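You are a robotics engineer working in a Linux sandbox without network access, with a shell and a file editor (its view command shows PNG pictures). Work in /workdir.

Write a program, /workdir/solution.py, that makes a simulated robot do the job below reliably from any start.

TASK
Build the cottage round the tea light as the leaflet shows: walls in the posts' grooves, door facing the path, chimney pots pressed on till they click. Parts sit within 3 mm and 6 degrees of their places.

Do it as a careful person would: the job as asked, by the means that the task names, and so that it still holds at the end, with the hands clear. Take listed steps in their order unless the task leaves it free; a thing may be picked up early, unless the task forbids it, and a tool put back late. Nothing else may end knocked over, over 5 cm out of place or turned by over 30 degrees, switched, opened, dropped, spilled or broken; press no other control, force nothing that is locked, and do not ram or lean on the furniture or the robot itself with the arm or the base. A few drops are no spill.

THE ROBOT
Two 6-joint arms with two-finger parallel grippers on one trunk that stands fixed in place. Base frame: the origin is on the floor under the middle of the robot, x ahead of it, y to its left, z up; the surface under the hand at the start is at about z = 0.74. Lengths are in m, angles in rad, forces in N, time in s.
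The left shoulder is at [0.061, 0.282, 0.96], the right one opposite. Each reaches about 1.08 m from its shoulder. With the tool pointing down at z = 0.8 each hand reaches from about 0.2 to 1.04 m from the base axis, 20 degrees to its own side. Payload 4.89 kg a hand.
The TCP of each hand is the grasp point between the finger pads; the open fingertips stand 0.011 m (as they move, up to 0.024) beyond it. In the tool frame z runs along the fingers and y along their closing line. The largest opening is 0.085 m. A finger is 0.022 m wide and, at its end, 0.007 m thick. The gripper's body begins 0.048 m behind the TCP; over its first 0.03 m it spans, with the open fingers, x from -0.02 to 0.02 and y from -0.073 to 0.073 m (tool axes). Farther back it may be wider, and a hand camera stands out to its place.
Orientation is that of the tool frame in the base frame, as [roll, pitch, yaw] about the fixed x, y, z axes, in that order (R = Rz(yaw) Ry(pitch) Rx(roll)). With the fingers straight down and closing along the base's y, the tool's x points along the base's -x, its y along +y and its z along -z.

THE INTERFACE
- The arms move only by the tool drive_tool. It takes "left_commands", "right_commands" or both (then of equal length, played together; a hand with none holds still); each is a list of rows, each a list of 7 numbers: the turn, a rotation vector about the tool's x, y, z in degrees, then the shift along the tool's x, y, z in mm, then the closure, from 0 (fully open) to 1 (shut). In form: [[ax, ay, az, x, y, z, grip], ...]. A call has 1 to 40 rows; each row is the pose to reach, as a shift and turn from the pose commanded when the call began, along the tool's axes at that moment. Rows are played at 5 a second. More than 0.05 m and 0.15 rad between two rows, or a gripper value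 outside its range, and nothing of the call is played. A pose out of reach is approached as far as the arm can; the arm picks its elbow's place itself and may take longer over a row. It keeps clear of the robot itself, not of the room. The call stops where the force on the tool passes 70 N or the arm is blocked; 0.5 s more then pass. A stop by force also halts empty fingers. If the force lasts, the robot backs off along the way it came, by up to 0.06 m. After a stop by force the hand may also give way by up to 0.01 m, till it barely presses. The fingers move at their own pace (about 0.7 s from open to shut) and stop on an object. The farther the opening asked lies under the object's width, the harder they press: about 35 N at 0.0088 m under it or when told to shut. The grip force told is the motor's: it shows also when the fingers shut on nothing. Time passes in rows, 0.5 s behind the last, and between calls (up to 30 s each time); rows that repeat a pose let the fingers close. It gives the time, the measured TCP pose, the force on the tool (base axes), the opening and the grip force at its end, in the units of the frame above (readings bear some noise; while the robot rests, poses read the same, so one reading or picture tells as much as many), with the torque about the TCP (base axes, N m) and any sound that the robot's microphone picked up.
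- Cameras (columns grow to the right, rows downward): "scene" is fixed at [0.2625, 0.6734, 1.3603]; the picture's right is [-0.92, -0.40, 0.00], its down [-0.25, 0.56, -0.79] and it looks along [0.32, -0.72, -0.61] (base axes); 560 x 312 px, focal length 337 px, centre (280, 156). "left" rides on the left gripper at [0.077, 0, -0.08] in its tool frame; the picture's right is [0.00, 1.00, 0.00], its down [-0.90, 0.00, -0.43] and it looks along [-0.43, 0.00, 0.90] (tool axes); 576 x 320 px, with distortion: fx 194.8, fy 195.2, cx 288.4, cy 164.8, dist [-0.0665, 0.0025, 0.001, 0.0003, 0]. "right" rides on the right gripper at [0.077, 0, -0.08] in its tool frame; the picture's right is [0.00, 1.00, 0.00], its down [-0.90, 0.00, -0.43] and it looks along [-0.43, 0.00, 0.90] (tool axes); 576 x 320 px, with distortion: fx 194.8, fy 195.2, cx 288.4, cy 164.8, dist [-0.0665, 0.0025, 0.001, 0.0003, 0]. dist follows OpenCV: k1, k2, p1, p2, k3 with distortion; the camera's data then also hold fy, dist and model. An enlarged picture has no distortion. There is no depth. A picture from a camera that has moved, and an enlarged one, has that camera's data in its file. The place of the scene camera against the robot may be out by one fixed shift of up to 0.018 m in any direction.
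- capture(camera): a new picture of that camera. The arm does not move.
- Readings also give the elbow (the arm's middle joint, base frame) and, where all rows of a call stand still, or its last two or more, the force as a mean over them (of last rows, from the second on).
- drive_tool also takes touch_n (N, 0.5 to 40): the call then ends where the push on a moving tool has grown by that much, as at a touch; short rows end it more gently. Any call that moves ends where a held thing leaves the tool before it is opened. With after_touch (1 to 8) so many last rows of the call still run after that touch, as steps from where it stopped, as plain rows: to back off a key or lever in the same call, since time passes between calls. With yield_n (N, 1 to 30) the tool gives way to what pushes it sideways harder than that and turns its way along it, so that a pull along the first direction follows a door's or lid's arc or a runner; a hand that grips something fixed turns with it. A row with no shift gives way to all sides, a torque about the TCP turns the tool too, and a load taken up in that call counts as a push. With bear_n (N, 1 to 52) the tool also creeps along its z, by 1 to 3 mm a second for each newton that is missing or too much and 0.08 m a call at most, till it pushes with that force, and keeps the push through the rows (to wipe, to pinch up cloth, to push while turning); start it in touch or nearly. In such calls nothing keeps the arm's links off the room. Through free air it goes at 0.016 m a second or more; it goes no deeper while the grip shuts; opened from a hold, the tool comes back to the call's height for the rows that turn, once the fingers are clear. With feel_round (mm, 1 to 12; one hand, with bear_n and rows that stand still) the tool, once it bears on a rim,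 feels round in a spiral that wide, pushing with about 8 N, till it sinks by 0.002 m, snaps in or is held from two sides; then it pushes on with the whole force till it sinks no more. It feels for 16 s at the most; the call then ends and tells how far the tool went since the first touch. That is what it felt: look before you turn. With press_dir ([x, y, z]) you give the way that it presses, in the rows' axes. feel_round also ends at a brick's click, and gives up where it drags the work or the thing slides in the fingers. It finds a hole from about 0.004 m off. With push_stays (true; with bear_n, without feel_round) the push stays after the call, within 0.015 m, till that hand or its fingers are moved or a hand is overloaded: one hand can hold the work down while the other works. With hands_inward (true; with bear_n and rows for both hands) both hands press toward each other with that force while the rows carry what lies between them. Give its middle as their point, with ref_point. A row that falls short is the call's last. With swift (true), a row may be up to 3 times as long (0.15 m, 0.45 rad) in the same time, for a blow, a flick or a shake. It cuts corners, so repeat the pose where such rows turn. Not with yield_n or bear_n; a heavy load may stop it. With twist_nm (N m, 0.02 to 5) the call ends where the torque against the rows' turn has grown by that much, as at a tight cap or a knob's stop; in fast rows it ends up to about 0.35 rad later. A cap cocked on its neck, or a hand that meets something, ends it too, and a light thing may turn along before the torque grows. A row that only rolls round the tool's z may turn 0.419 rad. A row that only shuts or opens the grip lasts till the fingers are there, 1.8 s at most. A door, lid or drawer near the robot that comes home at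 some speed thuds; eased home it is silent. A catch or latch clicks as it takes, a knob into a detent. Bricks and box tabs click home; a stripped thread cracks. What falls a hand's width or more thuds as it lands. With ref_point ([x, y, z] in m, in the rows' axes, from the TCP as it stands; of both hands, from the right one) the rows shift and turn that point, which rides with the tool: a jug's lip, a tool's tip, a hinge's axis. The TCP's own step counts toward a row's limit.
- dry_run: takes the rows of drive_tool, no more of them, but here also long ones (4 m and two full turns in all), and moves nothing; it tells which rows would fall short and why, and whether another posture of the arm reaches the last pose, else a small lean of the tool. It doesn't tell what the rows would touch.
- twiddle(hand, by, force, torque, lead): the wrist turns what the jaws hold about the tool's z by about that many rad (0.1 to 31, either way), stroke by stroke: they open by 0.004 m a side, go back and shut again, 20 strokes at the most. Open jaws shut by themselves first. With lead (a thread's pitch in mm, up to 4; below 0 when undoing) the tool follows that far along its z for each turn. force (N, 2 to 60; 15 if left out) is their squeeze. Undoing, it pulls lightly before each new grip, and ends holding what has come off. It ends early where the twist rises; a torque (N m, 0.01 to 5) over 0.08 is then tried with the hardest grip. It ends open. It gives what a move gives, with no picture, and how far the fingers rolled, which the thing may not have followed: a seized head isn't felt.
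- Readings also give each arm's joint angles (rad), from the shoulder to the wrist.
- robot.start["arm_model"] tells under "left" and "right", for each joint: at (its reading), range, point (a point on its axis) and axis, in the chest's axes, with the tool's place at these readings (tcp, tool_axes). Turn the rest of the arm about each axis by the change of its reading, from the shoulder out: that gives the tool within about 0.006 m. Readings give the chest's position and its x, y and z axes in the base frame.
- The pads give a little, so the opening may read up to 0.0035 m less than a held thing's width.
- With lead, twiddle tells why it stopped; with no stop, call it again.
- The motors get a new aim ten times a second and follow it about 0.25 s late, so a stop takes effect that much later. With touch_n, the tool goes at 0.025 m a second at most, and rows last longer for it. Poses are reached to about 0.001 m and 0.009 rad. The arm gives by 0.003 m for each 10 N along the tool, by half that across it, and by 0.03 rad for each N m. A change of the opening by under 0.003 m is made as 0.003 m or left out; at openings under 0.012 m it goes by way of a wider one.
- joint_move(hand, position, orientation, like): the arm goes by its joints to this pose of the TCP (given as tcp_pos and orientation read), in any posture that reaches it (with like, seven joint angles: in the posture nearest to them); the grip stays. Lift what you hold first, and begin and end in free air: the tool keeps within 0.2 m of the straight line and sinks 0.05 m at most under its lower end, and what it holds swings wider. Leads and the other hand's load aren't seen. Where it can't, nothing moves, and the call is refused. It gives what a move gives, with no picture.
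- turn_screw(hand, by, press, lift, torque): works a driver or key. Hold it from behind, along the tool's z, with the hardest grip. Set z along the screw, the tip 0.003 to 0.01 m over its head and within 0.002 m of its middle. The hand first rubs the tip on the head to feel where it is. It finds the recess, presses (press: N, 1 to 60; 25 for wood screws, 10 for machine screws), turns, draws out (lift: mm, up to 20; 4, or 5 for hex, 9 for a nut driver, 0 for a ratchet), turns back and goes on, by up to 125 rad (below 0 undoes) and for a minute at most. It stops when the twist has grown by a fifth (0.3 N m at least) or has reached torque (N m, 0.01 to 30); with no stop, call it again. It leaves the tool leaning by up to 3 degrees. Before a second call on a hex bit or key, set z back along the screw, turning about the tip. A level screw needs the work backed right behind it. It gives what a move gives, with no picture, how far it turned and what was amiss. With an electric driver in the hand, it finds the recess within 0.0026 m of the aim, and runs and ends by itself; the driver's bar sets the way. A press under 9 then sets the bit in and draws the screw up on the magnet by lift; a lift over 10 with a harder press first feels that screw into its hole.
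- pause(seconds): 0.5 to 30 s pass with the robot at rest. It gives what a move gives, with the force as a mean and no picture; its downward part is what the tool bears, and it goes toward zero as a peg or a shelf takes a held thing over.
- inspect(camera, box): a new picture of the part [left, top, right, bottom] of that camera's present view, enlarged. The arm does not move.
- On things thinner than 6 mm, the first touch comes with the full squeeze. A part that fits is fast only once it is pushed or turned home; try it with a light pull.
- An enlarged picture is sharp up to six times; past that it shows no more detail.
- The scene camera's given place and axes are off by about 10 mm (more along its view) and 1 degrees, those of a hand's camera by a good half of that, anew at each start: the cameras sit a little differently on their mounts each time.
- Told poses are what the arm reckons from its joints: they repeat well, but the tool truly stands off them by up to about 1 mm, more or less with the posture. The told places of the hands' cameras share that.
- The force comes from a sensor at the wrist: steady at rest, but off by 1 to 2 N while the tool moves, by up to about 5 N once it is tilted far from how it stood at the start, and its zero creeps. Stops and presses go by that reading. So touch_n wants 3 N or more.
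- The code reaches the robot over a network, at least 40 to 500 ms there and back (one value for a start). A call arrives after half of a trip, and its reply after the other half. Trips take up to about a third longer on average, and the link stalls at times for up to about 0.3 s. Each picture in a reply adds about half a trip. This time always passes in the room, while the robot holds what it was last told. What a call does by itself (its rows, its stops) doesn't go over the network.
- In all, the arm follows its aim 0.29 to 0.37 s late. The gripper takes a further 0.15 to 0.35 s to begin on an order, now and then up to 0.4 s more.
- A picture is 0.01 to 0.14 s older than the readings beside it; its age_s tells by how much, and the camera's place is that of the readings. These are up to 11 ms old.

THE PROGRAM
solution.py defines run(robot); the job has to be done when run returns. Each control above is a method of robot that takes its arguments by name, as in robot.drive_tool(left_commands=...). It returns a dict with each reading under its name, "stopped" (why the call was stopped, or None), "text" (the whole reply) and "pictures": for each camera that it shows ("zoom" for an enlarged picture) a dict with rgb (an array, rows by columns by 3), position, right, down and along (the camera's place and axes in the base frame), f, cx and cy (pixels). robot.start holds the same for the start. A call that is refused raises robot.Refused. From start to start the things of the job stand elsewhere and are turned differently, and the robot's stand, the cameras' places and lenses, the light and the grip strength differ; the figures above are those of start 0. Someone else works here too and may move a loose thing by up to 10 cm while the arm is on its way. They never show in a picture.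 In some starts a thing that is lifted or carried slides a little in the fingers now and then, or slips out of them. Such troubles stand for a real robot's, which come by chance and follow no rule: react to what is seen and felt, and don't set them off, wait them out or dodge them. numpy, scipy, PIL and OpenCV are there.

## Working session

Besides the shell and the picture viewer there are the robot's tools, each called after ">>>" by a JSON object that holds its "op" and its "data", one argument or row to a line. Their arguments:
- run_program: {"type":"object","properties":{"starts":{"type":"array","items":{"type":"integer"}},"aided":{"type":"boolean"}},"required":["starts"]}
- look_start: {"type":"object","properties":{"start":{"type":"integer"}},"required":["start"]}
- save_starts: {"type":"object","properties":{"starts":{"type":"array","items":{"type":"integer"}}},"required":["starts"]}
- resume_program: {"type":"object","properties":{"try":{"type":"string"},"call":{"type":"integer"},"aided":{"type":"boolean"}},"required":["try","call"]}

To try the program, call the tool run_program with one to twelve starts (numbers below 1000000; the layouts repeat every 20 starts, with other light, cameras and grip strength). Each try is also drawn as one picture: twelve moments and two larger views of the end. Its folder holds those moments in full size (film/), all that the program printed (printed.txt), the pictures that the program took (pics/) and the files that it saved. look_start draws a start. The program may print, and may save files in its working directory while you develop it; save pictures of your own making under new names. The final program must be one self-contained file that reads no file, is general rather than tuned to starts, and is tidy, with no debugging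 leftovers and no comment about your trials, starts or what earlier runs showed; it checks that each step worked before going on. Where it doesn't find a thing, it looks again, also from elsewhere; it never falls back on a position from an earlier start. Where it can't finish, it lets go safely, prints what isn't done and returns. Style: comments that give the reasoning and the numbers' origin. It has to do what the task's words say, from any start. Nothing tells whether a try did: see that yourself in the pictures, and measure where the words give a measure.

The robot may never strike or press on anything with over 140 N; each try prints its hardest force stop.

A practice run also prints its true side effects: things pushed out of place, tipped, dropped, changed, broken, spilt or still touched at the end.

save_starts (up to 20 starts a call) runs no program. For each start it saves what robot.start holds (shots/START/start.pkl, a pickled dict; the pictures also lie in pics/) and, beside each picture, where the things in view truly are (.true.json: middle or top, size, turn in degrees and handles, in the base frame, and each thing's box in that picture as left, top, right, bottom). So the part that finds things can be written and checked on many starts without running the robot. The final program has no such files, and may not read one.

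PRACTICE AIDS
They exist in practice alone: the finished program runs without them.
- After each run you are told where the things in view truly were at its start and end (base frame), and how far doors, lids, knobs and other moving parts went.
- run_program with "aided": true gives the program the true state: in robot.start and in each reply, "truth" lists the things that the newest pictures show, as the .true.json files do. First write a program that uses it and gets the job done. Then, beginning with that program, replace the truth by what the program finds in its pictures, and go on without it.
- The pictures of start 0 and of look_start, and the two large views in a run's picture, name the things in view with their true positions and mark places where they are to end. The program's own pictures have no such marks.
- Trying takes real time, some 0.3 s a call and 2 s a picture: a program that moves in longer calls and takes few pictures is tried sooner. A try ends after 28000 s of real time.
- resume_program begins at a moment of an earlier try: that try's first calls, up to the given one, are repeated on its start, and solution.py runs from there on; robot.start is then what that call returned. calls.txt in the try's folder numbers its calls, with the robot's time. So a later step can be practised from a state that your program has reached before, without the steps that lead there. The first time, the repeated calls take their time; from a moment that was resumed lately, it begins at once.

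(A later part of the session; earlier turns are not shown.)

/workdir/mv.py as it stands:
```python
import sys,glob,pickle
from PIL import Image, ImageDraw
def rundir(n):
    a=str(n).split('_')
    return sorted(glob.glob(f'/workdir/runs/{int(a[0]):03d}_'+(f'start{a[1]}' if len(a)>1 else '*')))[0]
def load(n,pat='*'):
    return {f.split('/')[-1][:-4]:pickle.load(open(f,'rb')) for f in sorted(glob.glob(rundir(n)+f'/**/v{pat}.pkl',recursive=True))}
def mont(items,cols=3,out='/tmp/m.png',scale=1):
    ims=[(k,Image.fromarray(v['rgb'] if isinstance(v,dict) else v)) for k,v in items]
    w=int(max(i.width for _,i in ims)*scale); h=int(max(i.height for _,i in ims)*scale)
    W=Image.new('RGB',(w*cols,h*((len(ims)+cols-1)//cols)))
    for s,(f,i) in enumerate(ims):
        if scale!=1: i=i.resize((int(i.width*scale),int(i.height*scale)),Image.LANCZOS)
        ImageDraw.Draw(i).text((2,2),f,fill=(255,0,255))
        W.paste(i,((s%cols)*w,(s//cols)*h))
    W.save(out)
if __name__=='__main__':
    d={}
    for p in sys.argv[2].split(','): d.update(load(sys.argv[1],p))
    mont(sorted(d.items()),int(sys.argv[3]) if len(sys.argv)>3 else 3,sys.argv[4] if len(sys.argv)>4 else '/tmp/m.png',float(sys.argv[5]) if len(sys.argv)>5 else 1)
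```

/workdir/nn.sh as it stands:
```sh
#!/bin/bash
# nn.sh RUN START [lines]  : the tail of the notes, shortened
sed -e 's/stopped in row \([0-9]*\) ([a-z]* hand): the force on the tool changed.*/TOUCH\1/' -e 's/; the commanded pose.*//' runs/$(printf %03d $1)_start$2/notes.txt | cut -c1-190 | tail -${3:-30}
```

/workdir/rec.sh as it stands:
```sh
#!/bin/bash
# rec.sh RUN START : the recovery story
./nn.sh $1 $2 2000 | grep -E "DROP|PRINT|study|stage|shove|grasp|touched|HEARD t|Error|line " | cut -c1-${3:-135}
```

>>> {"op": "run_program", "data": {
  "starts": [40,41,42,43,44,47,48,49,50,51],
  "aided": true
}}

```text
start 40: the program ran to its end; ended at 1203 s after 605 calls; force stops 0; side effects: none; picture: runs/017_start40/film.png
truly, at the start (base frame, m): battery tea light middle [0.729, -0.184, 0.769], turned -36.0 degrees; grooved corner post middle [0.53, -0.13, 0.796], turned -90.0 degrees; grooved corner post middle [0.588, -0.13, 0.796], turned 0.0 degrees; grooved corner post middle [0.646, -0.13, 0.796], turned -180.0 degrees; grooved corner post middle [0.704, -0.13, 0.796], turned -90.0 degrees; plain wall middle [0.665, 0.168, 0.788], turned -90.0 degrees; window wall middle [0.51, 0.168, 0.788], turned -90.0 degrees; window wall middle [0.73, 0.168, 0.788], turned -90.0 degrees; door wall middle [0.585, 0.168, 0.788], turned -90.0 degrees; cottage roof middle [0.511, 0.309, 0.787], turned 50.0 degrees; fir tree middle [0.466, -0.346, 0.786], turned 101.0 degrees; chimney pot middle [0.531, -0.209, 0.762], turned 57.0 degrees; chimney pot middle [0.658, -0.096, 0.762], turned 163.0 degrees; cottage base middle [0.62, 0.01, 0.761], turned -90.0 degrees; cottage project board middle [0.62, 0.01, 0.751], turned -90.0 degrees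; folded blue t-shirt middle [0.58, 0.55, 0.771], turned -89.0 degrees
truly, at the end (base frame, m): battery tea light middle [0.711, -0.087, 0.764], turned 95.0 degrees; grooved corner post middle [0.607, -0.037, 0.799], turned 0.0 degrees; grooved corner post middle [0.607, 0.056, 0.799], turned -90.0 degrees; grooved corner post middle [0.683, -0.036, 0.799], turned 89.0 degrees; grooved corner post middle [0.683, 0.055, 0.799], turned 179.0 degrees; plain wall middle [0.683, 0.009, 0.803], turned -90.0 degrees; window wall middle [0.645, -0.036, 0.803], turned -180.0 degrees; window wall middle [0.645, 0.056, 0.803], turned -1.0 degrees; door wall middle [0.607, 0.009, 0.803], turned -90.0 degrees; cottage roof middle [0.645, 0.009, 0.871], turned 90.0 degrees; fir tree middle [0.374, -0.326, 0.751], turned -56.0 degrees; chimney pot middle [0.689, 0.009, 0.909], turned 57.0 degrees; chimney pot middle [0.601, 0.009, 0.909], turned 131.0 degrees; folded blue t-shirt middle [0.58, 0.55, 0.771], turned -89.0 degrees; folded blue t-shirt middle [0.59, 0.554, 0.75], turned -91.0 degrees; cottage base middle [0.619, 0.009, 0.761], turned -90.0 degrees
the tea light slipped out of the fingers; trying again
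GIVEN UP the tea light is nowhere to be seen
the post slipped out of the fingers; trying again
the post slipped out of the fingers; trying again
the plain wall slipped out of the fingers; trying again
the window wall slipped out of the fingers; trying again
the fingers met something on their way down to the chimney pot; trying again
the fingers met something on their way down to the chimney pot; trying again
the fir tree slipped out of the fingers; trying again
the fir tree has moved; trying again
Not finished: row 1 steps farther than a row can; nothing moved. Not in place: tea light, fir tree.
calls 604 t 1203 cpu 151

start 41: the program ran to its end; ended at 1124 s after 588 calls; force stops 0; side effects: none; picture: runs/017_start41/film.png
truly, at the start (base frame, m): battery tea light middle [0.681, -0.325, 0.769], turned -40.0 degrees; grooved corner post middle [0.53, -0.23, 0.796], turned -90.0 degrees; grooved corner post middle [0.588, -0.23, 0.796], turned 0.0 degrees; grooved corner post middle [0.646, -0.23, 0.796], turned -180.0 degrees; grooved corner post middle [0.704, -0.23, 0.796], turned -90.0 degrees; plain wall middle [0.665, 0.068, 0.788], turned -90.0 degrees; window wall middle [0.51, 0.068, 0.788], turned -90.0 degrees; window wall middle [0.73, 0.068, 0.788], turned -90.0 degrees; door wall middle [0.585, 0.068, 0.788], turned -90.0 degrees; cottage roof middle [0.511, 0.216, 0.787], turned -41.0 degrees; fir tree middle [0.485, -0.362, 0.786], turned 168.0 degrees; chimney pot middle [0.418, -0.227, 0.751], turned 42.0 degrees; chimney pot middle [0.513, -0.303, 0.762], turned -157.0 degrees; cottage base middle [0.62, -0.09, 0.761], turned -90.0 degrees; cottage project board middle [0.62, -0.09, 0.751], turned -90.0 degrees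; cottage leaflet middle [0.872, -0.09, 0.873], turned -90.0 degrees
truly, at the end (base frame, m): battery tea light middle [0.647, -0.089, 0.784], turned -19.0 degrees; grooved corner post middle [0.608, -0.135, 0.799], turned 0.0 degrees; grooved corner post middle [0.608, -0.044, 0.799], turned -90.0 degrees; grooved corner post middle [0.684, -0.135, 0.799], turned 90.0 degrees; grooved corner post middle [0.684, -0.044, 0.799], turned -180.0 degrees; plain wall middle [0.684, -0.09, 0.803], turned -90.0 degrees; window wall middle [0.646, -0.135, 0.803], turned 180.0 degrees; window wall middle [0.646, -0.044, 0.803], turned -180.0 degrees; door wall middle [0.608, -0.089, 0.803], turned -90.0 degrees; cottage roof middle [0.646, -0.089, 0.871], turned -90.0 degrees; fir tree middle [0.552, -0.135, 0.791], turned -180.0 degrees; chimney pot middle [0.69, -0.089, 0.909], turned 52.0 degrees; chimney pot middle [0.602, -0.089, 0.909], turned -146.0 degrees; cottage base middle [0.62, -0.09, 0.761], turned -90.0 degrees; cottage project board middle [0.62, -0.09, 0.751], turned -90.0 degrees; red plug middle [0.496, -0.619, 0.747], turned -1.0 degrees
the tea light slipped out of the fingers; trying again
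the post slipped out of the fingers; trying again
the plain wall slipped out of the fingers; trying again
the window wall slipped out of the fingers; trying again
the window wall slipped out of the fingers; trying again
the door wall slipped out of the fingers; trying again
the roof slipped out of the fingers; trying again
the chimney pot slipped out of the fingers; trying again
the fir tree slipped out of the fingers; trying again
The cottage is built.
calls 588 t 1124 cpu 134

start 42: the program ran to its end; ended at 1208 s after 565 calls; force stops 0; side effects: none; picture: runs/017_start42/film.png
truly, at the start (base frame, m): battery tea light middle [0.485, -0.434, 0.764], turned 20.0 degrees; grooved corner post middle [0.53, -0.18, 0.796], turned -90.0 degrees; grooved corner post middle [0.588, -0.18, 0.796], turned 0.0 degrees; grooved corner post middle [0.646, -0.18, 0.796], turned -180.0 degrees; grooved corner post middle [0.704, -0.18, 0.796], turned -90.0 degrees; plain wall middle [0.665, 0.118, 0.788], turned -90.0 degrees; window wall middle [0.51, 0.118, 0.788], turned -90.0 degrees; window wall middle [0.73, 0.118, 0.788], turned -90.0 degrees; door wall middle [0.585, 0.118, 0.788], turned -90.0 degrees; cottage roof middle [0.579, 0.27, 0.787], turned -81.0 degrees; fir tree middle [0.624, -0.402, 0.786], turned 89.0 degrees; chimney pot middle [0.693, -0.233, 0.762], turned -152.0 degrees; chimney pot middle [0.597, -0.228, 0.762], turned 81.0 degrees; blue plug middle [0.556, -0.579, 0.747], turned -1.0 degrees; cottage base middle [0.62, -0.04, 0.761], turned -90.0 degrees; cottage project board middle [0.62, -0.04, 0.751], turned -90.0 degrees
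truly, at the end (base frame, m): battery tea light middle [0.645, -0.039, 0.784], turned 57.0 degrees; grooved corner post middle [0.608, -0.085, 0.799], turned 0.0 degrees; grooved corner post middle [0.607, 0.007, 0.799], turned -89.0 degrees; grooved corner post middle [0.684, -0.085, 0.799], turned 90.0 degrees; grooved corner post middle [0.683, 0.007, 0.799], turned -180.0 degrees; plain wall middle [0.684, -0.039, 0.803], turned -89.0 degrees; window wall middle [0.646, -0.085, 0.803], turned 1.0 degrees; window wall middle [0.646, 0.007, 0.803], turned -180.0 degrees; door wall middle [0.608, -0.04, 0.803], turned -90.0 degrees; cottage roof middle [0.645, -0.039, 0.871], turned -90.0 degrees; fir tree middle [0.551, -0.085, 0.791], turned -149.0 degrees; chimney pot middle [0.601, -0.039, 0.909], turned -146.0 degrees; chimney pot middle [0.689, -0.039, 0.909], turned 81.0 degrees; cottage base middle [0.619, -0.039, 0.761], turned -90.0 degrees; cottage project board middle [0.62, -0.039, 0.751], turned -90.0 degrees; folded blue t-shirt middle [0.58, 0.5, 0.771], turned -89.0 degrees
the tea light slipped out of the fingers; trying again
the post slipped out of the fingers; trying again
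the post slipped out of the fingers; trying again
the post slipped out of the fingers; trying again
the plain wall slipped out of the fingers; trying again
the window wall slipped out of the fingers; trying again
the fingers did not close on the window wall as they should; trying again
the fingers did not close on the window wall as they should; trying again
the window wall slipped out of the fingers; trying again
the roof slipped out of the fingers; trying again
the fir tree slipped out of the fingers; trying again
The cottage is built.
calls 565 t 1208 cpu 166

start 43: the program ran to its end; ended at 1210 s after 583 calls; force stops 0; side effects: none; picture: runs/017_start43/film.png
truly, at the start (base frame, m): battery tea light middle [0.521, -0.199, 0.769], turned 17.0 degrees; grooved corner post middle [0.53, -0.13, 0.796], turned -90.0 degrees; grooved corner post middle [0.588, -0.13, 0.796], turned 0.0 degrees; grooved corner post middle [0.646, -0.13, 0.796], turned -180.0 degrees; grooved corner post middle [0.704, -0.13, 0.796], turned -90.0 degrees; plain wall middle [0.665, 0.168, 0.788], turned -90.0 degrees; window wall middle [0.51, 0.168, 0.788], turned -90.0 degrees; window wall middle [0.73, 0.168, 0.788], turned -90.0 degrees; door wall middle [0.585, 0.168, 0.788], turned -90.0 degrees; cottage roof middle [0.484, 0.302, 0.787], turned 21.0 degrees; fir tree middle [0.496, -0.358, 0.786], turned -60.0 degrees; chimney pot middle [0.663, -0.232, 0.762], turned -171.0 degrees; chimney pot middle [0.437, -0.253, 0.751], turned -174.0 degrees; cottage base middle [0.62, 0.01, 0.761], turned -90.0 degrees; cottage project board middle [0.62, 0.01, 0.751], turned -90.0 degrees; cottage leaflet middle [0.871, 0.01, 0.873], turned -90.0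 degrees
truly, at the end (base frame, m): battery tea light middle [0.646, 0.009, 0.784], turned -12.0 degrees; grooved corner post middle [0.607, -0.037, 0.799], turned 0.0 degrees; grooved corner post middle [0.608, 0.055, 0.799], turned -90.0 degrees; grooved corner post middle [0.683, -0.037, 0.799], turned 90.0 degrees; grooved corner post middle [0.683, 0.055, 0.799], turned 180.0 degrees; plain wall middle [0.683, 0.01, 0.803], turned -90.0 degrees; window wall middle [0.645, -0.037, 0.803], turned -1.0 degrees; window wall middle [0.645, 0.055, 0.803], turned -1.0 degrees; door wall middle [0.608, 0.009, 0.803], turned 90.0 degrees; cottage roof middle [0.646, 0.01, 0.871], turned 90.0 degrees; fir tree middle [0.551, -0.037, 0.791], turned -46.0 degrees; chimney pot middle [0.602, 0.01, 0.909], turned -180.0 degrees; chimney pot middle [0.69, 0.009, 0.909], turned -175.0 degrees; cottage base middle [0.619, 0.009, 0.761], turned -90.0 degrees; cottage project board middle [0.62, 0.01, 0.751], turned -90.0 degrees; red plug middle [0.496, -0.519, 0.747], turned -1.0 degrees
the tea light slipped out of the fingers; trying again
the post slipped out of the fingers; trying again
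the window wall slipped out of the fingers; trying again
the window wall slipped out of the fingers; trying again
no clear way for the left hand; trying again
the door wall slipped out of the fingers; trying again
The cottage is built.
calls 583 t 1210 cpu 134

start 44: the program ran to its end; ended at 1500 s after 680 calls; force stops 0; side effects: none; picture: runs/017_start44/film.png
truly, at the start (base frame, m): battery tea light middle [0.769, -0.316, 0.769], turned 109.0 degrees; grooved corner post middle [0.53, -0.18, 0.796], turned -90.0 degrees; grooved corner post middle [0.588, -0.18, 0.796], turned 0.0 degrees; grooved corner post middle [0.646, -0.18, 0.796], turned -180.0 degrees; grooved corner post middle [0.704, -0.18, 0.796], turned -90.0 degrees; plain wall middle [0.665, 0.118, 0.788], turned -90.0 degrees; window wall middle [0.51, 0.118, 0.788], turned -90.0 degrees; window wall middle [0.73, 0.118, 0.788], turned -90.0 degrees; door wall middle [0.585, 0.118, 0.788], turned -90.0 degrees; cottage roof middle [0.694, 0.296, 0.787], turned 78.0 degrees; fir tree middle [0.69, -0.362, 0.786], turned 30.0 degrees; chimney pot middle [0.676, -0.223, 0.762], turned 65.0 degrees; chimney pot middle [0.487, -0.266, 0.762], turned 11.0 degrees; cottage base middle [0.62, -0.04, 0.761], turned -90.0 degrees; cottage project board middle [0.62, -0.04, 0.751], turned -90.0 degrees; red plug middle [0.496, -0.569, 0.747], turned -1.0 degrees
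truly, at the end (base frame, m): battery tea light middle [0.647, -0.039, 0.784], turned 111.0 degrees; grooved corner post middle [0.609, -0.086, 0.799], turned -1.0 degrees; grooved corner post middle [0.609, 0.006, 0.799], turned -89.0 degrees; grooved corner post middle [0.685, -0.086, 0.799], turned 91.0 degrees; grooved corner post middle [0.685, 0.006, 0.799], turned 180.0 degrees; plain wall middle [0.685, -0.039, 0.803], turned -91.0 degrees; window wall middle [0.647, -0.086, 0.803], turned 0.0 degrees; window wall middle [0.647, 0.006, 0.803], turned -179.0 degrees; door wall middle [0.609, -0.04, 0.803], turned -90.0 degrees; cottage roof middle [0.647, -0.04, 0.871], turned 90.0 degrees; fir tree middle [0.553, -0.086, 0.791], turned 52.0 degrees; chimney pot middle [0.603, -0.04, 0.909], turned 42.0 degrees; chimney pot middle [0.691, -0.04, 0.909], turned 15.0 degrees; cottage base middle [0.621, -0.04, 0.761], turned -90.0 degrees; cottage project board middle [0.62, -0.04, 0.751], turned -90.0 degrees; red plug middle [0.496, -0.569, 0.747], turned -1.0 degrees
the tea light slipped out of the fingers; trying again
the tea light has moved; trying again
the post slipped out of the fingers; trying again
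the post slipped out of the fingers; trying again
the plain wall slipped out of the fingers; trying again
no clear way for the left hand; trying again
the window wall slipped out of the fingers; trying again
the window wall slipped out of the fingers; trying again
the door wall slipped out of the fingers; trying again
the roof slipped out of the fingers; trying again
the chimney pot slipped out of the fingers; trying again
the chimney pot has moved; trying again
the fir tree slipped out of the fingers; trying again
The cottage is built.
calls 680 t 1500 cpu 668

start 47: the program ran to its end; ended at 1272 s after 610 calls; force stops 1, the hardest at 70 N; side effects: none; picture: runs/017_start47/film.png
truly, at the start (base frame, m): battery tea light middle [0.739, -0.236, 0.769], turned -76.0 degrees; grooved corner post middle [0.73, -0.18, 0.796], turned -90.0 degrees; grooved corner post middle [0.788, -0.18, 0.796], turned 0.0 degrees; grooved corner post middle [0.846, -0.18, 0.796], turned -180.0 degrees; grooved corner post middle [0.904, -0.18, 0.796], turned -90.0 degrees; plain wall middle [0.865, 0.118, 0.788], turned -90.0 degrees; window wall middle [0.71, 0.118, 0.788], turned -90.0 degrees; window wall middle [0.93, 0.118, 0.788], turned -90.0 degrees; door wall middle [0.785, 0.118, 0.788], turned -90.0 degrees; cottage roof middle [0.778, 0.289, 0.787], turned 140.0 degrees; fir tree middle [0.742, -0.31, 0.786], turned -50.0 degrees; chimney pot middle [0.65, -0.275, 0.751], turned -8.0 degrees; chimney pot middle [0.67, -0.314, 0.762], turned 140.0 degrees; cottage base middle [0.82, -0.04, 0.761], turned -90.0 degrees; cottage project board middle [0.82, -0.04, 0.751], turned -90.0 degrees; folded blue t-shirt middle [0.78, 0.5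, 0.771], turned -89.0 degrees
truly, at the end (base frame, m): battery tea light middle [0.846, -0.04, 0.784], turned -39.0 degrees; grooved corner post middle [0.809, -0.087, 0.799], turned 0.0 degrees; grooved corner post middle [0.809, 0.005, 0.799], turned -90.0 degrees; grooved corner post middle [0.885, -0.087, 0.799], turned 90.0 degrees; grooved corner post middle [0.885, 0.005, 0.799], turned -180.0 degrees; plain wall middle [0.885, -0.041, 0.803], turned -90.0 degrees; window wall middle [0.847, -0.087, 0.803], turned -180.0 degrees; window wall middle [0.847, 0.005, 0.803], turned 180.0 degrees; door wall middle [0.781, 0.086, 0.804], turned -82.0 degrees; cottage roof middle [0.847, -0.04, 0.871], turned -90.0 degrees; fir tree middle [0.753, -0.087, 0.791], turned -24.0 degrees; chimney pot middle [0.891, -0.04, 0.909], turned 8.0 degrees; chimney pot middle [0.803, -0.04, 0.909], turned 139.0 degrees; cottage base middle [0.821, -0.041, 0.761], turned -90.0 degrees; cottage project board middle [0.82, -0.04, 0.751], turned -90.0 degrees; folded blue t-shirt middle [0.78, 0.5, 0.771], turned -89.0 degrees
the tea light slipped out of the fingers; trying again
the post slipped out of the fingers; trying again
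the post slipped out of the fingers; trying again
the window wall slipped out of the fingers; trying again
the window wall slipped out of the fingers; trying again
the fingers did not close on the window wall as they should; trying again
the fingers did not close on the door wall as they should; trying again
GIVEN UP the door wall is nowhere to be seen
the roof slipped out of the fingers; trying again
the fir tree slipped out of the fingers; trying again
The cottage is built.
calls 610 t 1272 cpu 125

start 48: the program ran to its end; ended at 436 s after 187 calls; force stops 0; side effects: none; picture: runs/017_start48/film.png
truly, at the start (base frame, m): battery tea light middle [0.616, -0.162, 0.769], turned 135.0 degrees; grooved corner post middle [0.63, -0.08, 0.796], turned -90.0 degrees; grooved corner post middle [0.688, -0.08, 0.796], turned 0.0 degrees; grooved corner post middle [0.746, -0.08, 0.796], turned -180.0 degrees; grooved corner post middle [0.804, -0.08, 0.796], turned -90.0 degrees; plain wall middle [0.765, 0.218, 0.788], turned -90.0 degrees; window wall middle [0.61, 0.218, 0.788], turned -90.0 degrees; window wall middle [0.83, 0.218, 0.788], turned -90.0 degrees; door wall middle [0.685, 0.218, 0.788], turned -90.0 degrees; cottage roof middle [0.762, 0.367, 0.787], turned 28.0 degrees; fir tree middle [0.828, -0.148, 0.786], turned 40.0 degrees; chimney pot middle [0.519, -0.14, 0.751], turned -99.0 degrees; chimney pot middle [0.638, -0.335, 0.751], turned -97.0 degrees; folded blue t-shirt middle [0.68, 0.6, 0.771], turned -89.0 degrees; red plug middle [0.596, -0.469, 0.747], turned -1.0 degrees; folded blue t-shirt middle [0.69, 0.604, 0.75], turned -91.0 degrees
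truly, at the end (base frame, m): battery tea light middle [0.746, 0.06, 0.784], turned 133.0 degrees; grooved corner post middle [0.63, -0.08, 0.796], turned -90.0 degrees; grooved corner post middle [0.688, -0.08, 0.796], turned 0.0 degrees; grooved corner post middle [0.661, -0.262, 0.76], turned -179.0 degrees; grooved corner post middle [0.784, 0.106, 0.799], turned 180.0 degrees; plain wall middle [0.765, 0.218, 0.788], turned -90.0 degrees; window wall middle [0.61, 0.218, 0.788], turned -90.0 degrees; window wall middle [0.83, 0.218, 0.788], turned -90.0 degrees; door wall middle [0.685, 0.218, 0.788], turned -90.0 degrees; cottage roof middle [0.762, 0.367, 0.787], turned 28.0 degrees; fir tree middle [0.828, -0.148, 0.786], turned 40.0 degrees; chimney pot middle [0.519, -0.14, 0.751], turned -99.0 degrees; chimney pot middle [0.638, -0.335, 0.751], turned -97.0 degrees; cottage base middle [0.72, 0.06, 0.761], turned -90.0 degrees; cottage project board middle [0.72, 0.06, 0.751], turned -90.0 degrees; red plug middle [0.596, -0.469, 0.747], turned -1.0 degrees
the tea light slipped out of the fingers; trying again
the post slipped out of the fingers; trying again
no clear way for the left hand; trying again
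no clear way for the left hand; trying again
no clear way for the left hand; trying again
no clear way for the left hand; trying again
no clear way for the left hand; trying again
no clear way for the left hand; trying again
GIVEN UP the post could not be put in its place
Not finished: the post could not be put in its place. Not in place: plain wall, window wall, window wall, door wall, post, post, post, roof, chimney pot, chimney pot, fir tree.
calls 187 t 436 cpu 186

start 49: the program ran to its end; ended at 1445 s after 703 calls; force stops 0; side effects: none; picture: runs/017_start49/film.png
truly, at the start (base frame, m): battery tea light middle [0.824, -0.391, 0.769], turned -71.0 degrees; grooved corner post middle [0.63, -0.23, 0.796], turned -90.0 degrees; grooved corner post middle [0.688, -0.23, 0.796], turned 0.0 degrees; grooved corner post middle [0.746, -0.23, 0.796], turned -180.0 degrees; grooved corner post middle [0.804, -0.23, 0.796], turned -90.0 degrees; plain wall middle [0.765, 0.068, 0.788], turned -90.0 degrees; window wall middle [0.61, 0.068, 0.788], turned -90.0 degrees; window wall middle [0.83, 0.068, 0.788], turned -90.0 degrees; door wall middle [0.685, 0.068, 0.788], turned -90.0 degrees; cottage roof middle [0.651, 0.238, 0.787], turned 36.0 degrees; fir tree middle [0.575, -0.184, 0.786], turned 137.0 degrees; chimney pot middle [0.54, -0.245, 0.749], turned -91.0 degrees; chimney pot middle [0.685, -0.424, 0.762], turned -145.0 degrees; red plug middle [0.596, -0.619, 0.747], turned -1.0 degrees; cottage base middle [0.72, -0.09, 0.761], turned -90.0 degrees; blue plug middle [0.656, -0.629, 0.747], turned -1.0 degrees
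truly, at the end (base frame, m): battery tea light middle [0.746, -0.088, 0.784], turned 121.0 degrees; grooved corner post middle [0.709, -0.135, 0.799], turned 0.0 degrees; grooved corner post middle [0.709, -0.043, 0.799], turned -90.0 degrees; grooved corner post middle [0.786, -0.135, 0.799], turned 90.0 degrees; grooved corner post middle [0.787, -0.044, 0.799], turned 179.0 degrees; plain wall middle [0.787, -0.089, 0.803], turned 90.0 degrees; window wall middle [0.747, -0.135, 0.803], turned 0.0 degrees; window wall middle [0.747, -0.044, 0.803], turned 0.0 degrees; door wall middle [0.708, -0.089, 0.803], turned -90.0 degrees; cottage roof middle [0.757, -0.086, 0.875], turned 86.0 degrees; fir tree middle [0.652, -0.135, 0.791], turned 120.0 degrees; chimney pot middle [0.804, -0.089, 0.909], turned 159.0 degrees; chimney pot middle [0.717, -0.082, 0.916], turned -162.0 degrees; cottage base middle [0.721, -0.089, 0.761], turned -90.0 degrees; cottage project board middle [0.72, -0.09, 0.751], turned -90.0 degrees; folded blue t-shirt middle [0.68, 0.45, 0.771], turned -89.0 degrees
the tea light slipped out of the fingers; trying again
the post slipped out of the fingers; trying again
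the post slipped out of the fingers; trying again
the post slipped out of the fingers; trying again
the post slipped out of the fingers; trying again
the plain wall slipped out of the fingers; trying again
the window wall slipped out of the fingers; trying again
the door wall slipped out of the fingers; trying again
the roof slipped out of the fingers; trying again
the chimney pot slipped out of the fingers; trying again
the fir tree slipped out of the fingers; trying again
The cottage is built.
calls 703 t 1445 cpu 226

start 50: the program ran to its end; ended at 855 s after 278 calls; force stops 0; side effects: none; picture: runs/017_start50/film.png
truly, at the start (base frame, m): battery tea light middle [0.819, -0.266, 0.769], turned 118.0 degrees; grooved corner post middle [0.63, -0.13, 0.796], turned -90.0 degrees; grooved corner post middle [0.688, -0.13, 0.796], turned 0.0 degrees; grooved corner post middle [0.746, -0.13, 0.796], turned -180.0 degrees; grooved corner post middle [0.804, -0.13, 0.796], turned -90.0 degrees; plain wall middle [0.765, 0.168, 0.788], turned -90.0 degrees; window wall middle [0.61, 0.168, 0.788], turned -90.0 degrees; window wall middle [0.83, 0.168, 0.788], turned -90.0 degrees; door wall middle [0.685, 0.168, 0.788], turned -90.0 degrees; cottage roof middle [0.713, 0.29, 0.787], turned 93.0 degrees; fir tree middle [0.579, -0.227, 0.786], turned -42.0 degrees; chimney pot middle [0.697, -0.255, 0.762], turned 178.0 degrees; chimney pot middle [0.841, 0.031, 0.762], turned -82.0 degrees; cottage base middle [0.72, 0.01, 0.761], turned -90.0 degrees; cottage project board middle [0.72, 0.01, 0.751], turned -90.0 degrees; red plug middle [0.596, -0.519, 0.747], turned -1.0 degrees
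truly, at the end (base frame, m): battery tea light middle [0.746, 0.011, 0.784], turned -179.0 degrees; grooved corner post middle [0.63, -0.13, 0.796], turned -90.0 degrees; grooved corner post middle [0.688, -0.13, 0.796], turned 1.0 degrees; grooved corner post middle [0.746, -0.13, 0.796], turned 180.0 degrees; grooved corner post middle [0.748, -0.07, 0.76], turned -90.0 degrees; plain wall middle [0.765, 0.168, 0.788], turned -90.0 degrees; window wall middle [0.61, 0.168, 0.788], turned -90.0 degrees; window wall middle [0.83, 0.168, 0.788], turned -90.0 degrees; door wall middle [0.685, 0.168, 0.788], turned -90.0 degrees; cottage roof middle [0.713, 0.29, 0.787], turned 93.0 degrees; fir tree middle [0.579, -0.227, 0.786], turned -42.0 degrees; chimney pot middle [0.697, -0.255, 0.762], turned 178.0 degrees; chimney pot middle [0.616, 0.291, 0.762], turned -82.0 degrees; cottage base middle [0.72, 0.011, 0.761], turned -90.0 degrees; cottage project board middle [0.72, 0.01, 0.751], turned -90.0 degrees; red plug middle [0.596, -0.519, 0.747], turned -1.0 degrees
the tea light slipped out of the fingers; trying again
the tea light slipped out of the fingers; trying again
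the post slipped out of the fingers; trying again
GIVEN UP the post could not be put in its place
Not finished: the post could not be put in its place. Not in place: plain wall, window wall, window wall, door wall, post, post, post, post, roof, chimney pot, chimney pot, fir tree.
calls 278 t 855 cpu 257

start 51: the program ran to its end; ended at 2037 s after 849 calls; force stops 0; side effects: none; picture: runs/017_start51/film.png
truly, at the start (base frame, m): battery tea light middle [0.844, -0.355, 0.769], turned -98.0 degrees; grooved corner post middle [0.68, -0.23, 0.796], turned -90.0 degrees; grooved corner post middle [0.738, -0.23, 0.796], turned 0.0 degrees; grooved corner post middle [0.796, -0.23, 0.796], turned -180.0 degrees; grooved corner post middle [0.854, -0.23, 0.796], turned -90.0 degrees; plain wall middle [0.815, 0.068, 0.788], turned -90.0 degrees; window wall middle [0.66, 0.068, 0.788], turned -90.0 degrees; window wall middle [0.88, 0.068, 0.788], turned -90.0 degrees; door wall middle [0.735, 0.068, 0.788], turned -90.0 degrees; cottage roof middle [0.759, 0.243, 0.787], turned -144.0 degrees; fir tree middle [0.54, -0.179, 0.751], turned 171.0 degrees; chimney pot middle [0.757, -0.336, 0.762], turned 45.0 degrees; chimney pot middle [0.593, -0.434, 0.749], turned -106.0 degrees; red plug middle [0.646, -0.619, 0.747], turned -1.0 degrees; blue plug middle [0.706, -0.629, 0.747], turned -1.0 degrees; black plug middle [0.676, -0.694, 0.747], turned -1.0 degrees
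truly, at the end (base frame, m): battery tea light middle [0.796, -0.089, 0.784], turned -116.0 degrees; grooved corner post middle [0.757, -0.135, 0.799], turned -1.0 degrees; grooved corner post middle [0.758, -0.043, 0.799], turned -91.0 degrees; grooved corner post middle [0.833, -0.135, 0.799], turned 89.0 degrees; grooved corner post middle [0.833, -0.044, 0.799], turned 180.0 degrees; plain wall middle [0.818, 0.057, 0.765], turned -90.0 degrees; window wall middle [0.795, -0.135, 0.803], turned 179.0 degrees; window wall middle [0.877, -0.081, 0.764], turned 77.0 degrees; door wall middle [0.757, -0.088, 0.803], turned -91.0 degrees; cottage roof middle [0.795, -0.089, 0.872], turned -90.0 degrees; fir tree middle [0.701, -0.135, 0.791], turned -150.0 degrees; chimney pot middle [0.751, -0.206, 0.76], turned 0.0 degrees; chimney pot middle [0.839, -0.089, 0.909], turned -166.0 degrees; cottage base middle [0.769, -0.089, 0.761], turned -90.0 degrees; cottage project board middle [0.77, -0.09, 0.751], turned -90.0 degrees; red plug middle [0.646, -0.619, 0.747], turned -1.0 degrees
the tea light slipped out of the fingers; trying again
the plain wall slipped out of the fingers; trying again
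the plain wall has moved; trying again
the fingers did not close on the plain wall as they should; trying again
no clear way for the right hand; trying again
no clear way for the right hand; trying again
no clear way for the right hand; trying again
no clear way for the right hand; trying again
GIVEN UP the plain wall could not be put in its place
the window wall slipped out of the fingers; trying again
the window wall slipped out of the fingers; trying again
GIVEN UP the window wall is nowhere to be seen
the door wall slipped out of the fingers; trying again
the roof slipped out of the fingers; trying again
the chimney pot slipped out of the fingers; trying again
the chimney pot slipped out of the fingers; trying again
GIVEN UP the chimney pot could not be put in its place
the fir tree slipped out of the fingers; trying again
The cottage is built.
calls 849 t 2037 cpu 537
```

```bash
cd /workdir && grep -n "roof" runs/017_start49/notes.txt | cut -c1-150 | tail -12; cat tr.py
```

```text
15:[62 141s] study roof <[-69.5, 327.8, -9.2] yaw 126.0 tilt 0.0> 0.86 105 183.72
273:[566 1205s] grasp roof left 0.30 36.0m 0.0m [-0.0, 0.0, -53.99] [0.0, 0.0, -0.0]m
274:[569 1212s] last look roof [-0.18, 0.04, 0.34, -2.84, 0.61, 0.29]m 0.88
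276:[573 1218s] INJECTED DROP roof 11
277:[574 1223s] PRINT the roof slipped out of the fingers; trying again
278:[584 1241s] study roof <[13.6, 9.8, 80.5] yaw 1.0 tilt 6.1> 0.90 207 260.98
279:[584 1241s] grasp roof right 0.92 36.0m 0.0m [-3.95, -4.7, 0.8] [0.0, 0.0, -0.0]m
280:[587 1251s] last look roof [-0.33, -0.2, -0.02, 3.11, 0.08, -0.61]m 0.92
291:[602 1269s] sits roof [-0.64, 0.01, 0.04]m [0.15, -0.12, 0.06] 0.84
"""tr.py RUN_START name-substring first last : truth entries by call"""
import sys,pickle
from mv import rundir
log=pickle.load(open(rundir(sys.argv[1])+'/log.pkl','rb'))
prev=None
for i in range(int(sys.argv[3]),min(len(log),int(sys.argv[4])+1)):
    n,kw,r=log[i]
    row=[{k:v for k,v in t.items() if k not in('box','boxes','size')} for t in (r.get('truth') or []) if any(s in t['name'] for s in sys.argv[2].split(','))] if isinstance(r.get('truth'),list) else r.get('truth')
    if row!=prev and row: print(i,n,row)
    prev=row
```

```bash
cd /workdir && sed -n '281,360p' runs/017_start49/notes.txt | sed -e 's/stopped in row \([0-9]*\) ([a-z]* hand): the force on the tool changed.*/TOUCH\1/' | cut -c1-150 | grep -v anchor; python3 tr.py 17_49 roof 595 703 | cut -c1-170
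```

```text
[590 1256s] gripped 14.1m 14.0m [-0.53, -0.84, 0.14]m [0.8, -0.1, 0.5]
[594 1259s] in hand [-0.03, -0.48, -0.55]m [0.03, -0.09, 0.0] 0.78 [0.07, 0.05, 0.18]m
[596 1262s] lined up [0.21, -0.15, 4.02]m [-0.16, 0.18, 0.2]
[597 1264s] sink 2.0m 2.0m [0.1, 0.3, -1.1] [-0.05, 0.03, 0.04] None
[597 1264s] sink 4.0m 2.0m [0.1, 0.3, -1.1] [-0.05, 0.03, 0.04] False
[598 1266s] sink -3.0m 0.0m [0.0, -0.2, 0.7] [0.01, 0.03, 0.04] TOUCH5
[602 1269s] sits roof [-0.64, 0.01, 0.04]m [0.15, -0.12, 0.06] 0.84
[602 1269s] grasp chimney pot right 9.11 40.0m 0.0m [-0.56, -53.0, -1.12] [19.33, 33.52, -57.76]
[605 1275s] last look chimney pot [0.1, -0.1, -0.41, -0.07, -3.53, -0.09]m 0.76
[608 1279s] gripped 18.1m 18.0m [-0.77, 0.55, -0.39]m [0.8, -0.4, 5.3]
[612 1287s] in hand [-2.07, 0.83, -0.7]m [0.73, -1.32, 0.59] 0.82 [0.08, 0.07, 0.11]m
[613 1288s] lined up [0.11, 0.24, 14.26]m [-0.08, 0.59, 0.14]
[614 1291s] sink 7.0m 6.4m [-0.9, -0.7, 0.6] [0.01, -0.08, -0.11] None
[615 1292s] sink 4.0m 4.1m [-0.9, -0.8, 0.3] [0.05, -0.09, -0.13] None
[616 1293s] sink -3.0m 3.0m [-0.5, 0.5, 3.1] [0.1, 0.04, -0.05] TOUCH5
[617 1295s] press [1.1, -0.4, -0.5]m [-1.0, 1.2, 10.8] None
[618 1296s] HEARD snap
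[618 1296s] press [1.6, -0.6, -1.7]m [-1.7, 2.1, 18.5] snap
[623 1301s] sits chimney pot [0.16, 0.29, 1.58]m [0.55, 0.05, 0.0] 0.87
[623 1301s] grasp chimney pot right 0.98 40.0m 0.0m [-0.0, 0.0, -1.27] [0.0, 0.0, 0.06]
[626 1307s] last look chimney pot [-0.63, 0.04, -0.18, -0.99, -7.16, -0.0]m 0.75
[629 1312s] gripped 18.1m 18.0m [0.28, 0.17, -0.93]m [0.3, 0.0, 0.6]
[630 1314s] INJECTED DROP chimney pot 4
[631 1316s] PRINT the chimney pot slipped out of the fingers; trying again
[639 1331s] study chimney pot <[-32.8, -177.2, -14.8] yaw -0.8 tilt 0.4> 0.83 96 116.79
[639 1331s] grasp chimney pot right 1.26 40.0m 0.0m [-0.0, 0.0, 74.23] [0.0, 0.0, 45.06]
[643 1344s] last look chimney pot [-0.11, -0.66, 0.17, 8.5, -1.13, -0.0]m 0.76
[646 1349s] gripped 18.1m 18.0m [-0.23, -0.24, 0.12]m [0.1, 0.0, -0.3]
[650 1353s] in hand [-0.74, 0.07, -0.22]m [0.19, 0.03, 0.0] 0.71 [0.09, 0.02, 0.1]m
[655 1360s] lined up [-0.52, -0.2, 14.08]m [0.58, -0.42, 0.14]
[656 1362s] sink 7.0m 6.8m [1.0, -0.1, 0.5] [0.01, 0.09, 0.02] None
[657 1363s] sink 4.0m 3.7m [1.3, -0.6, -0.1] [0.08, 0.17, 0.02] None
[658 1365s] sink -3.0m 1.3m [0.6, -0.2, 0.9] [0.01, 0.04, 0.02] TOUCH7
[659 1366s] press [0.1, 0.1, -0.3]m [-0.5, -0.6, 8.5] None
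[660 1368s] press [-0.3, 0.1, -2.0]m [0.3, 0.4, 13.3] None
[661 1369s] HEARD snap
[661 1369s] press [-0.2, 0.2, -5.0]m [0.8, -0.1, 14.5] snap
[666 1374s] sits chimney pot [-0.33, -0.37, 0.83]m [-0.35, 0.26, 0.0] 0.76
[666 1374s] grasp fir tree right 0.63 50.0m 0.0m [1.92, -13.91, 15.66] [1.83, -13.92, 14.93]
[669 1379s] last look fir tree [1.03, 0.16, -0.31, -0.63, -1.33, 0.0]m 0.85
[672 1386s] gripped 27.9m 28.0m [-0.29, 0.26, 0.6]m [0.3, 0.3, 1.4]
[673 1387s] INJECTED DROP fir tree 4
[674 1390s] PRINT the fir tree slipped out of the fingers; trying again
[682 1405s] study fir tree <[-62.7, -45.7, 4.6] yaw 1.9 tilt 45.8> 0.78 34 38.51
[682 1405s] grasp fir tree left 5.79 50.0m 0.0m [-0.07, -7.25, -1.15] [-6.94, -52.69, -13.91]
[686 1417s] last look fir tree [-0.28, 0.27, 0.16, 0.02, 7.33, 3.4]m 0.67
[689 1423s] gripped 26.9m 28.0m [-0.82, 0.38, -0.0]m [1.1, -0.2, 0.5]
[693 1429s] in hand [1.44, 0.22, -1.6]m [0.68, -0.31, -0.89] 0.70 [0.14, 0.06, 0.18]m
[694 1430s] lined up [-0.11, 0.21, 3.37]m [-0.46, 0.21, -0.53]
[695 1432s] sink 6.0m 5.5m [1.4, -1.5, 3.1] [0.17, 0.53, -0.02] None
[696 1433s] sink 4.0m 4.9m [1.0, -2.3, 3.5] [0.15, 0.44, 0.0] None
[697 1436s] sink -3.0m 0.3m [1.4, -1.0, 4.4] [0.19, 0.49, -0.01] TOUCH8
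[701 1439s] sits fir tree [0.52, 0.36, 0.33]m [0.08, 0.03, 0.0] 0.72
[701 1439s] PRINT The cottage is built.
595 drive_tool [{'name': 'cottage roof', 'centre': [0.747, -0.089, 0.881], 'yaw': 90.0, 'tilt': 0, 'foot_top_z': [0.844, 0.917]}]
596 drive_tool [{'name': 'cottage roof', 'centre': [0.747, -0.089, 0.88], 'yaw': 90.0, 'tilt': 0, 'foot_top_z': [0.844, 0.917]}]
597 drive_tool [{'name': 'cottage roof', 'centre': [0.747, -0.089, 0.874], 'yaw': 90.0, 'tilt': 0, 'foot_top_z': [0.837, 0.91]}]
598 drive_tool [{'name': 'cottage roof', 'centre': [0.747, -0.089, 0.871], 'yaw': 90.0, 'tilt': 0, 'foot_top_z': [0.835, 0.908]}]
616 drive_tool [{'name': 'cottage roof', 'centre': [0.748, -0.09, 0.872], 'yaw': 90.0, 'tilt': 0, 'foot_top_z': [0.835, 0.909]}]
617 drive_tool [{'name': 'cottage roof', 'centre': [0.748, -0.09, 0.872], 'yaw': 90.0, 'tilt': 1, 'foot_top_z': [0.835, 0.91]}]
618 drive_tool [{'name': 'cottage roof', 'centre': [0.749, -0.09, 0.872], 'yaw': 90.0, 'tilt': 1, 'foot_top_z': [0.835, 0.91]}]
619 drive_tool [{'name': 'cottage roof', 'centre': [0.749, -0.091, 0.872], 'yaw': 90.0, 'tilt': 1, 'foot_top_z': [0.835, 0.909]}]
620 drive_tool [{'name': 'cottage roof', 'centre': [0.748, -0.09, 0.871], 'yaw': 90.0, 'tilt': 0, 'foot_top_z': [0.835, 0.908]}]
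656 drive_tool [{'name': 'cottage roof', 'centre': [0.747, -0.09, 0.872], 'yaw': 90.0, 'tilt': 0, 'foot_top_z': [0.835, 0.908]}]
658 drive_tool [{'name': 'cottage roof', 'centre': [0.747, -0.09, 0.871], 'yaw': 90.0, 'tilt': 0, 'foot_top_z': [0.835, 0.908]}]
660 drive_tool [{'name': 'cottage roof', 'centre': [0.747, -0.09, 0.872], 'yaw': 90.0, 'tilt': 0, 'foot_top_z': [0.835, 0.908]}]
662 drive_tool [{'name': 'cottage roof', 'centre': [0.746, -0.09, 0.872], 'yaw': 90.0, 'tilt': 0, 'foot_top_z': [0.835, 0.908]}]
663 drive_tool [{'name': 'cottage roof', 'centre': [0.747, -0.09, 0.872], 'yaw': 89.0, 'tilt': 0, 'foot_top_z': [0.835, 0.908]}]
674 drive_tool [{'name': 'cottage roof', 'centre': [0.747, -0.09, 0.872], 'yaw': 90.0, 'tilt': 0, 'foot_top_z': [0.835, 0.908]}]
689 drive_tool [{'name': 'cottage roof', 'centre': [0.747, -0.09, 0.872], 'yaw': 89.0, 'tilt': 0, 'foot_top_z': [0.835, 0.908]}]
690 drive_tool [{'name': 'cottage roof', 'centre': [0.748, -0.09, 0.873], 'yaw': 89.0, 'tilt': 1, 'foot_top_z': [0.835, 0.91]}]
691 drive_tool [{'name': 'cottage roof', 'centre': [0.757, -0.086, 0.875], 'yaw': 86.0, 'tilt': 5, 'foot_top_z': [0.833, 0.917]}]
```

```bash
cd /workdir && ./rec.sh 17 40 150 | sed -n '1,14p'; echo ...; ./rec.sh 17 40 150 | tail -24; python3 tr.py 17_40 light 60 140 | tail -1| cut -c1-170;  python3 tr.py 17_40 tree 540 610 | cut -c1-170
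```

```text
[35 60s] study chimney pot <[-88.5, -218.9, -14.7] yaw -1.0 tilt 0.3> 0.84 89 103.58
[39 69s] study fir tree <[-153.1, -356.1, -4.7] yaw 116.6 tilt 0.5> 0.92 35 54.91
[45 81s] study tea light <[109.6, -193.8, -14.7] yaw 0.0 tilt 0.3> 0.89 103 209.26
[52 97s] study roof <[-109.9, 298.8, -9.6] yaw 140.3 tilt 0.3> 0.85 102 inf
[61 119s] study chimney pot <[38.3, -105.8, -14.1] yaw 0.0 tilt 0.3> 0.86 97 115.44
[61 119s] grasp tea light right 0.14 59.0m 0.0m [-0.0, -0.0, -30.0] [0.0, 0.0, 0.0]
[68 137s] INJECTED DROP tea light 6
[69 141s] HEARD thud
[69 141s] PRINT the tea light slipped out of the fingers; trying again
[77 156s] study tea light <[27.2, 1.5, -3.5] yaw 1.0 tilt 9.6> 0.58 5 inf
[80 165s] study tea light <[28.7, 0.4, -3.9] yaw 0.9 tilt 13.6> 0.47 -26 inf
[88 182s] study tea light <[25.0, 2.1, -2.9] yaw 1.3 tilt 10.8> 0.57 4 inf
[90 187s] study tea light <[27.2, 3.0, -3.3] yaw -0.3 tilt 15.1> 0.48 -21 38.49
[102 219s] study tea light <[24.9, 2.7, -2.0] yaw 0.3 tilt 13.9> 0.58 5 inf
...
[399 836s] grasp window wall left 0.88 26.0m 0.0m [0.0, -0.0, 90.03] [0.0, 0.0, 0.26]m
[420 873s] grasp window wall left 0.77 26.0m 0.0m [0.35, -0.35, -89.92] [0.0, 0.0, -0.69]
[444 908s] grasp door wall left 0.44 26.0m 0.0m [0.04, -0.04, -90.09] [-0.0, -0.0, -90.25]
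[463 937s] grasp roof left 0.19 36.0m 0.0m [0.0, 0.0, -39.76] [0.0, 0.0, -0.0]m
[481 962s] grasp chimney pot right 0.97 40.0m 0.0m [-0.0, -0.0, 14.03] [0.0, 0.0, 14.9]
[515 1014s] grasp chimney pot right 1.82 40.0m 0.0m [-0.0, 0.0, 89.99] [0.0, 0.0, 59.9]
[520 1026s] touched 6.4m [-0.2, 0.4, 0.8]
[521 1027s] PRINT the fingers met something on their way down to the chimney pot; trying again
[529 1042s] study chimney pot <[30.1, -108.3, -14.6] yaw -1.6 tilt 0.4> 0.85 93 109.22
[529 1042s] grasp chimney pot right 2.57 40.0m 0.0m [11.19, 10.88, -91.11] [5.51, 13.27, -44.87]
[535 1060s] touched 3.6m [-0.6, 0.7, 0.9]
[536 1061s] PRINT the fingers met something on their way down to the chimney pot; trying again
[544 1079s] study chimney pot <[30.3, -108.2, -14.7] yaw -1.6 tilt 0.4> 0.85 94 110.45
[544 1079s] grasp chimney pot right 3.12 40.0m 0.0m [0.0, -0.0, 88.39] [0.0, 0.0, 59.9]
[549 1093s] touched 2.5m [-0.3, -0.0, 0.1]
[569 1117s] grasp fir tree right 0.65 50.0m 0.0m [-0.41, -14.0, -3.38] [1.83, -13.92, 14.93]
[575 1129s] INJECTED DROP fir tree 3
[576 1131s] PRINT the fir tree slipped out of the fingers; trying again
[584 1146s] study fir tree <[-221.6, -329.9, -8.5] yaw -112.1 tilt 106.2> 0.75 47 74.14
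[584 1146s] grasp fir tree left 11.25 50.0m 0.0m [74.72, 11.07, -146.69] [-20.78, -50.17, -41.68]
[589 1162s] PRINT the fir tree has moved; trying again
[597 1180s] study fir tree <[-221.7, -329.9, -8.3] yaw -112.3 tilt 106.3> 0.77 52 78.05
[597 1180s] grasp fir tree left 11.55 50.0m 0.0m [7.92, -53.59, 15.54] [61.4, 25.43, -123.16]
[602 1196s] PRINT Not finished: row 1 steps farther than a row can; nothing moved. Not in place: tea light, fir tree.
69 drive_tool [{'name': 'battery tea light', 'centre': [0.691, -0.104, 0.764], 'yaw': 47.0, 'tilt': 134, 'foot_top_z': [0.733, 0.796]}]
540 inspect [{'name': 'fir tree', 'centre': [0.466, -0.346, 0.786], 'yaw': 101.0, 'tilt': 0, 'foot_top_z': [0.751, 0.821]}]
575 drive_tool [{'name': 'fir tree', 'centre': [0.466, -0.345, 0.786], 'yaw': 102.0, 'tilt': 1, 'foot_top_z': [0.751, 0.821]}]
576 drive_tool [{'name': 'fir tree', 'centre': [0.378, -0.328, 0.752], 'yaw': -53.0, 'tilt': 105, 'foot_top_z': [0.725, 0.78]}]
577 drive_tool [{'name': 'fir tree', 'centre': [0.374, -0.326, 0.751], 'yaw': -56.0, 'tilt': 107, 'foot_top_z': [0.722, 0.781]}]
```

```bash
cd /workdir && cat cs.py ex.py mv.py | head -120
```

```text
"""case tools"""
from off import *
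KINDS={k.name:k for k in (TEA_LIGHT,CORNER_POST,*WALLS,COTTAGE_ROOF,CHIMNEY_POT,FIR_TREE)}
def P(t): return f"<{np.round(t[:3,3]*1000,1).tolist()} yaw {heading(t):.1f} tilt {tilt(t):.1f}>"
def cases(run):
    V,arms,log=replayed(run)
    post=sorted([t['centre'] for n,kw,r in log[:60] for t in (r.get('truth') or []) if 'post' in t['name']])[0]; B=np.array([post[0]+0.09,post[1]+0.14,0.766])
    for c in pickle.load(open(f'/workdir/cases/{run}.pkl','rb')):
        c['kind']=KINDS[c['kind']]; c['views']=[V[i] for i in c['calls']]; c['known']=[(globals()[n],t) for n,t in c['known']]
        tr=[t for i in range(c['n'],max(0,c['n']-30),-1) for t in (log[i][2].get('truth') or []) if c['kind'].name in t['name']]
        c['true']=min(((np.array(t['centre'])-B,t['tilt']) for t in tr[:12]),key=lambda q:np.linalg.norm(q[0]-c['point']),default=(np.zeros(3),0))
        yield c
def masks_image(c,extra=()):
    ims=[]
    for v,n in zip(c['views'],c['calls']):
        found,hidden=patches(v,c['kind'],c['known'],c['point'])
        im=overlay(v,extra,scale=1).astype(float); im[hidden]*=0.7
        for m in found: im[m&~ndimage.binary_erosion(m,iterations=2)]=(255,0,255)
        im=np.ascontiguousarray(im.astype(np.uint8)); cv2.putText(im,str(n),(5,20),0,0.7,(0,255,255),2); ims.append(im)
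    return ims
def grid(ims,cols=3,f=0.8):
    ims=list(ims)
    while len(ims)%cols: ims.append(ims[0]*0)
    cv2.imwrite('/tmp/m.png',cv2.resize(np.vstack([np.hstack(ims[i:i+cols]) for i in range(0,len(ims),cols)]),None,fx=f,fy=f,interpolation=cv2.INTER_AREA)[...,::-1])
def judge(c):
    t0=time.time(); k=c['kind']
    fits=[f for f in read_pose(k,c['views'],c['point'],c['known']) if supported(k,f.pose,c['known'])]
    if not fits: print(c['calls'],k.name,'NONE'); return None
    b=fits[0]; riv=[f for f in fits if not alike(k,f.pose,b.pose)]
    print(c['calls'],k.name,P(b.pose),f'{b.support:.2f}',[round(merit(f)) for f in [b]+riv[:1]],'err',np.round((carry(b.pose,k.shape.middle)-c['true'][0])*1000),c['true'][1],f'{time.time()-t0:.0f}s')
    return b
"""ex.py RUN_START... : extracts the read_pose cases of runs into cases/RUN_START.pkl (by replay)"""
from rp import *
import os
from mv import rundir
os.makedirs('cases',exist_ok=True)
for run in sys.argv[1:]:
    ns={'note':note}; exec(open(rundir(run)+'/solution.py').read().split('# ======== development hooks')[0],ns)
    log=loadlog(run); robot=Replay(log,10**9); cases=[]
    _put=ns['put']
    def put_(*a):
        try: _put(*a)
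        except ns['Trouble'] as t: pass
    ns['put']=put_
    names={id(v):k for k,v in ns.items() if isinstance(v,ns['Shape'])}
    vi=ns['View'].__init__
    def init(s,*a): vi(s,*a); s.call=robot.n
    ns['View'].__init__=init
    rp_=ns['read_pose']
    def read_pose(kind,views,point,known,*a):
        cases.append(dict(kind=kind.name,calls=[v.call for v in views],point=point,known=[(names[id(s)],t) for s,t in known],n=robot.n))
        return rp_(kind,views,point,known,*a)
    ns['read_pose']=read_pose
    room=ns['Room'](robot)
    try: ns['build'](room)
    except (Stop,ns['Trouble']) as e: print(run,'stopped',robot.n,repr(e))
    pickle.dump(cases,open(f'cases/{run}.pkl','wb')); print(run,len(cases))
import sys,glob,pickle
from PIL import Image, ImageDraw
def rundir(n):
    a=str(n).split('_')
    return sorted(glob.glob(f'/workdir/runs/{int(a[0]):03d}_'+(f'start{a[1]}' if len(a)>1 else '*')))[0]
def load(n,pat='*'):
    return {f.split('/')[-1][:-4]:pickle.load(open(f,'rb')) for f in sorted(glob.glob(rundir(n)+f'/**/v{pat}.pkl',recursive=True))}
def mont(items,cols=3,out='/tmp/m.png',scale=1):
    ims=[(k,Image.fromarray(v['rgb'] if isinstance(v,dict) else v)) for k,v in items]
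    w=int(max(i.width for _,i in ims)*scale); h=int(max(i.height for _,i in ims)*scale)
    W=Image.new('RGB',(w*cols,h*((len(ims)+cols-1)//cols)))
    for s,(f,i) in enumerate(ims):
        if scale!=1: i=i.resize((int(i.width*scale),int(i.height*scale)),Image.LANCZOS)
        ImageDraw.Draw(i).text((2,2),f,fill=(255,0,255))
        W.paste(i,((s%cols)*w,(s//cols)*h))
    W.save(out)
if __name__=='__main__':
    d={}
    for p in sys.argv[2].split(','): d.update(load(sys.argv[1],p))
    mont(sorted(d.items()),int(sys.argv[3]) if len(sys.argv)>3 else 3,sys.argv[4] if len(sys.argv)>4 else '/tmp/m.png',float(sys.argv[5]) if len(sys.argv)>5 else 1)
```

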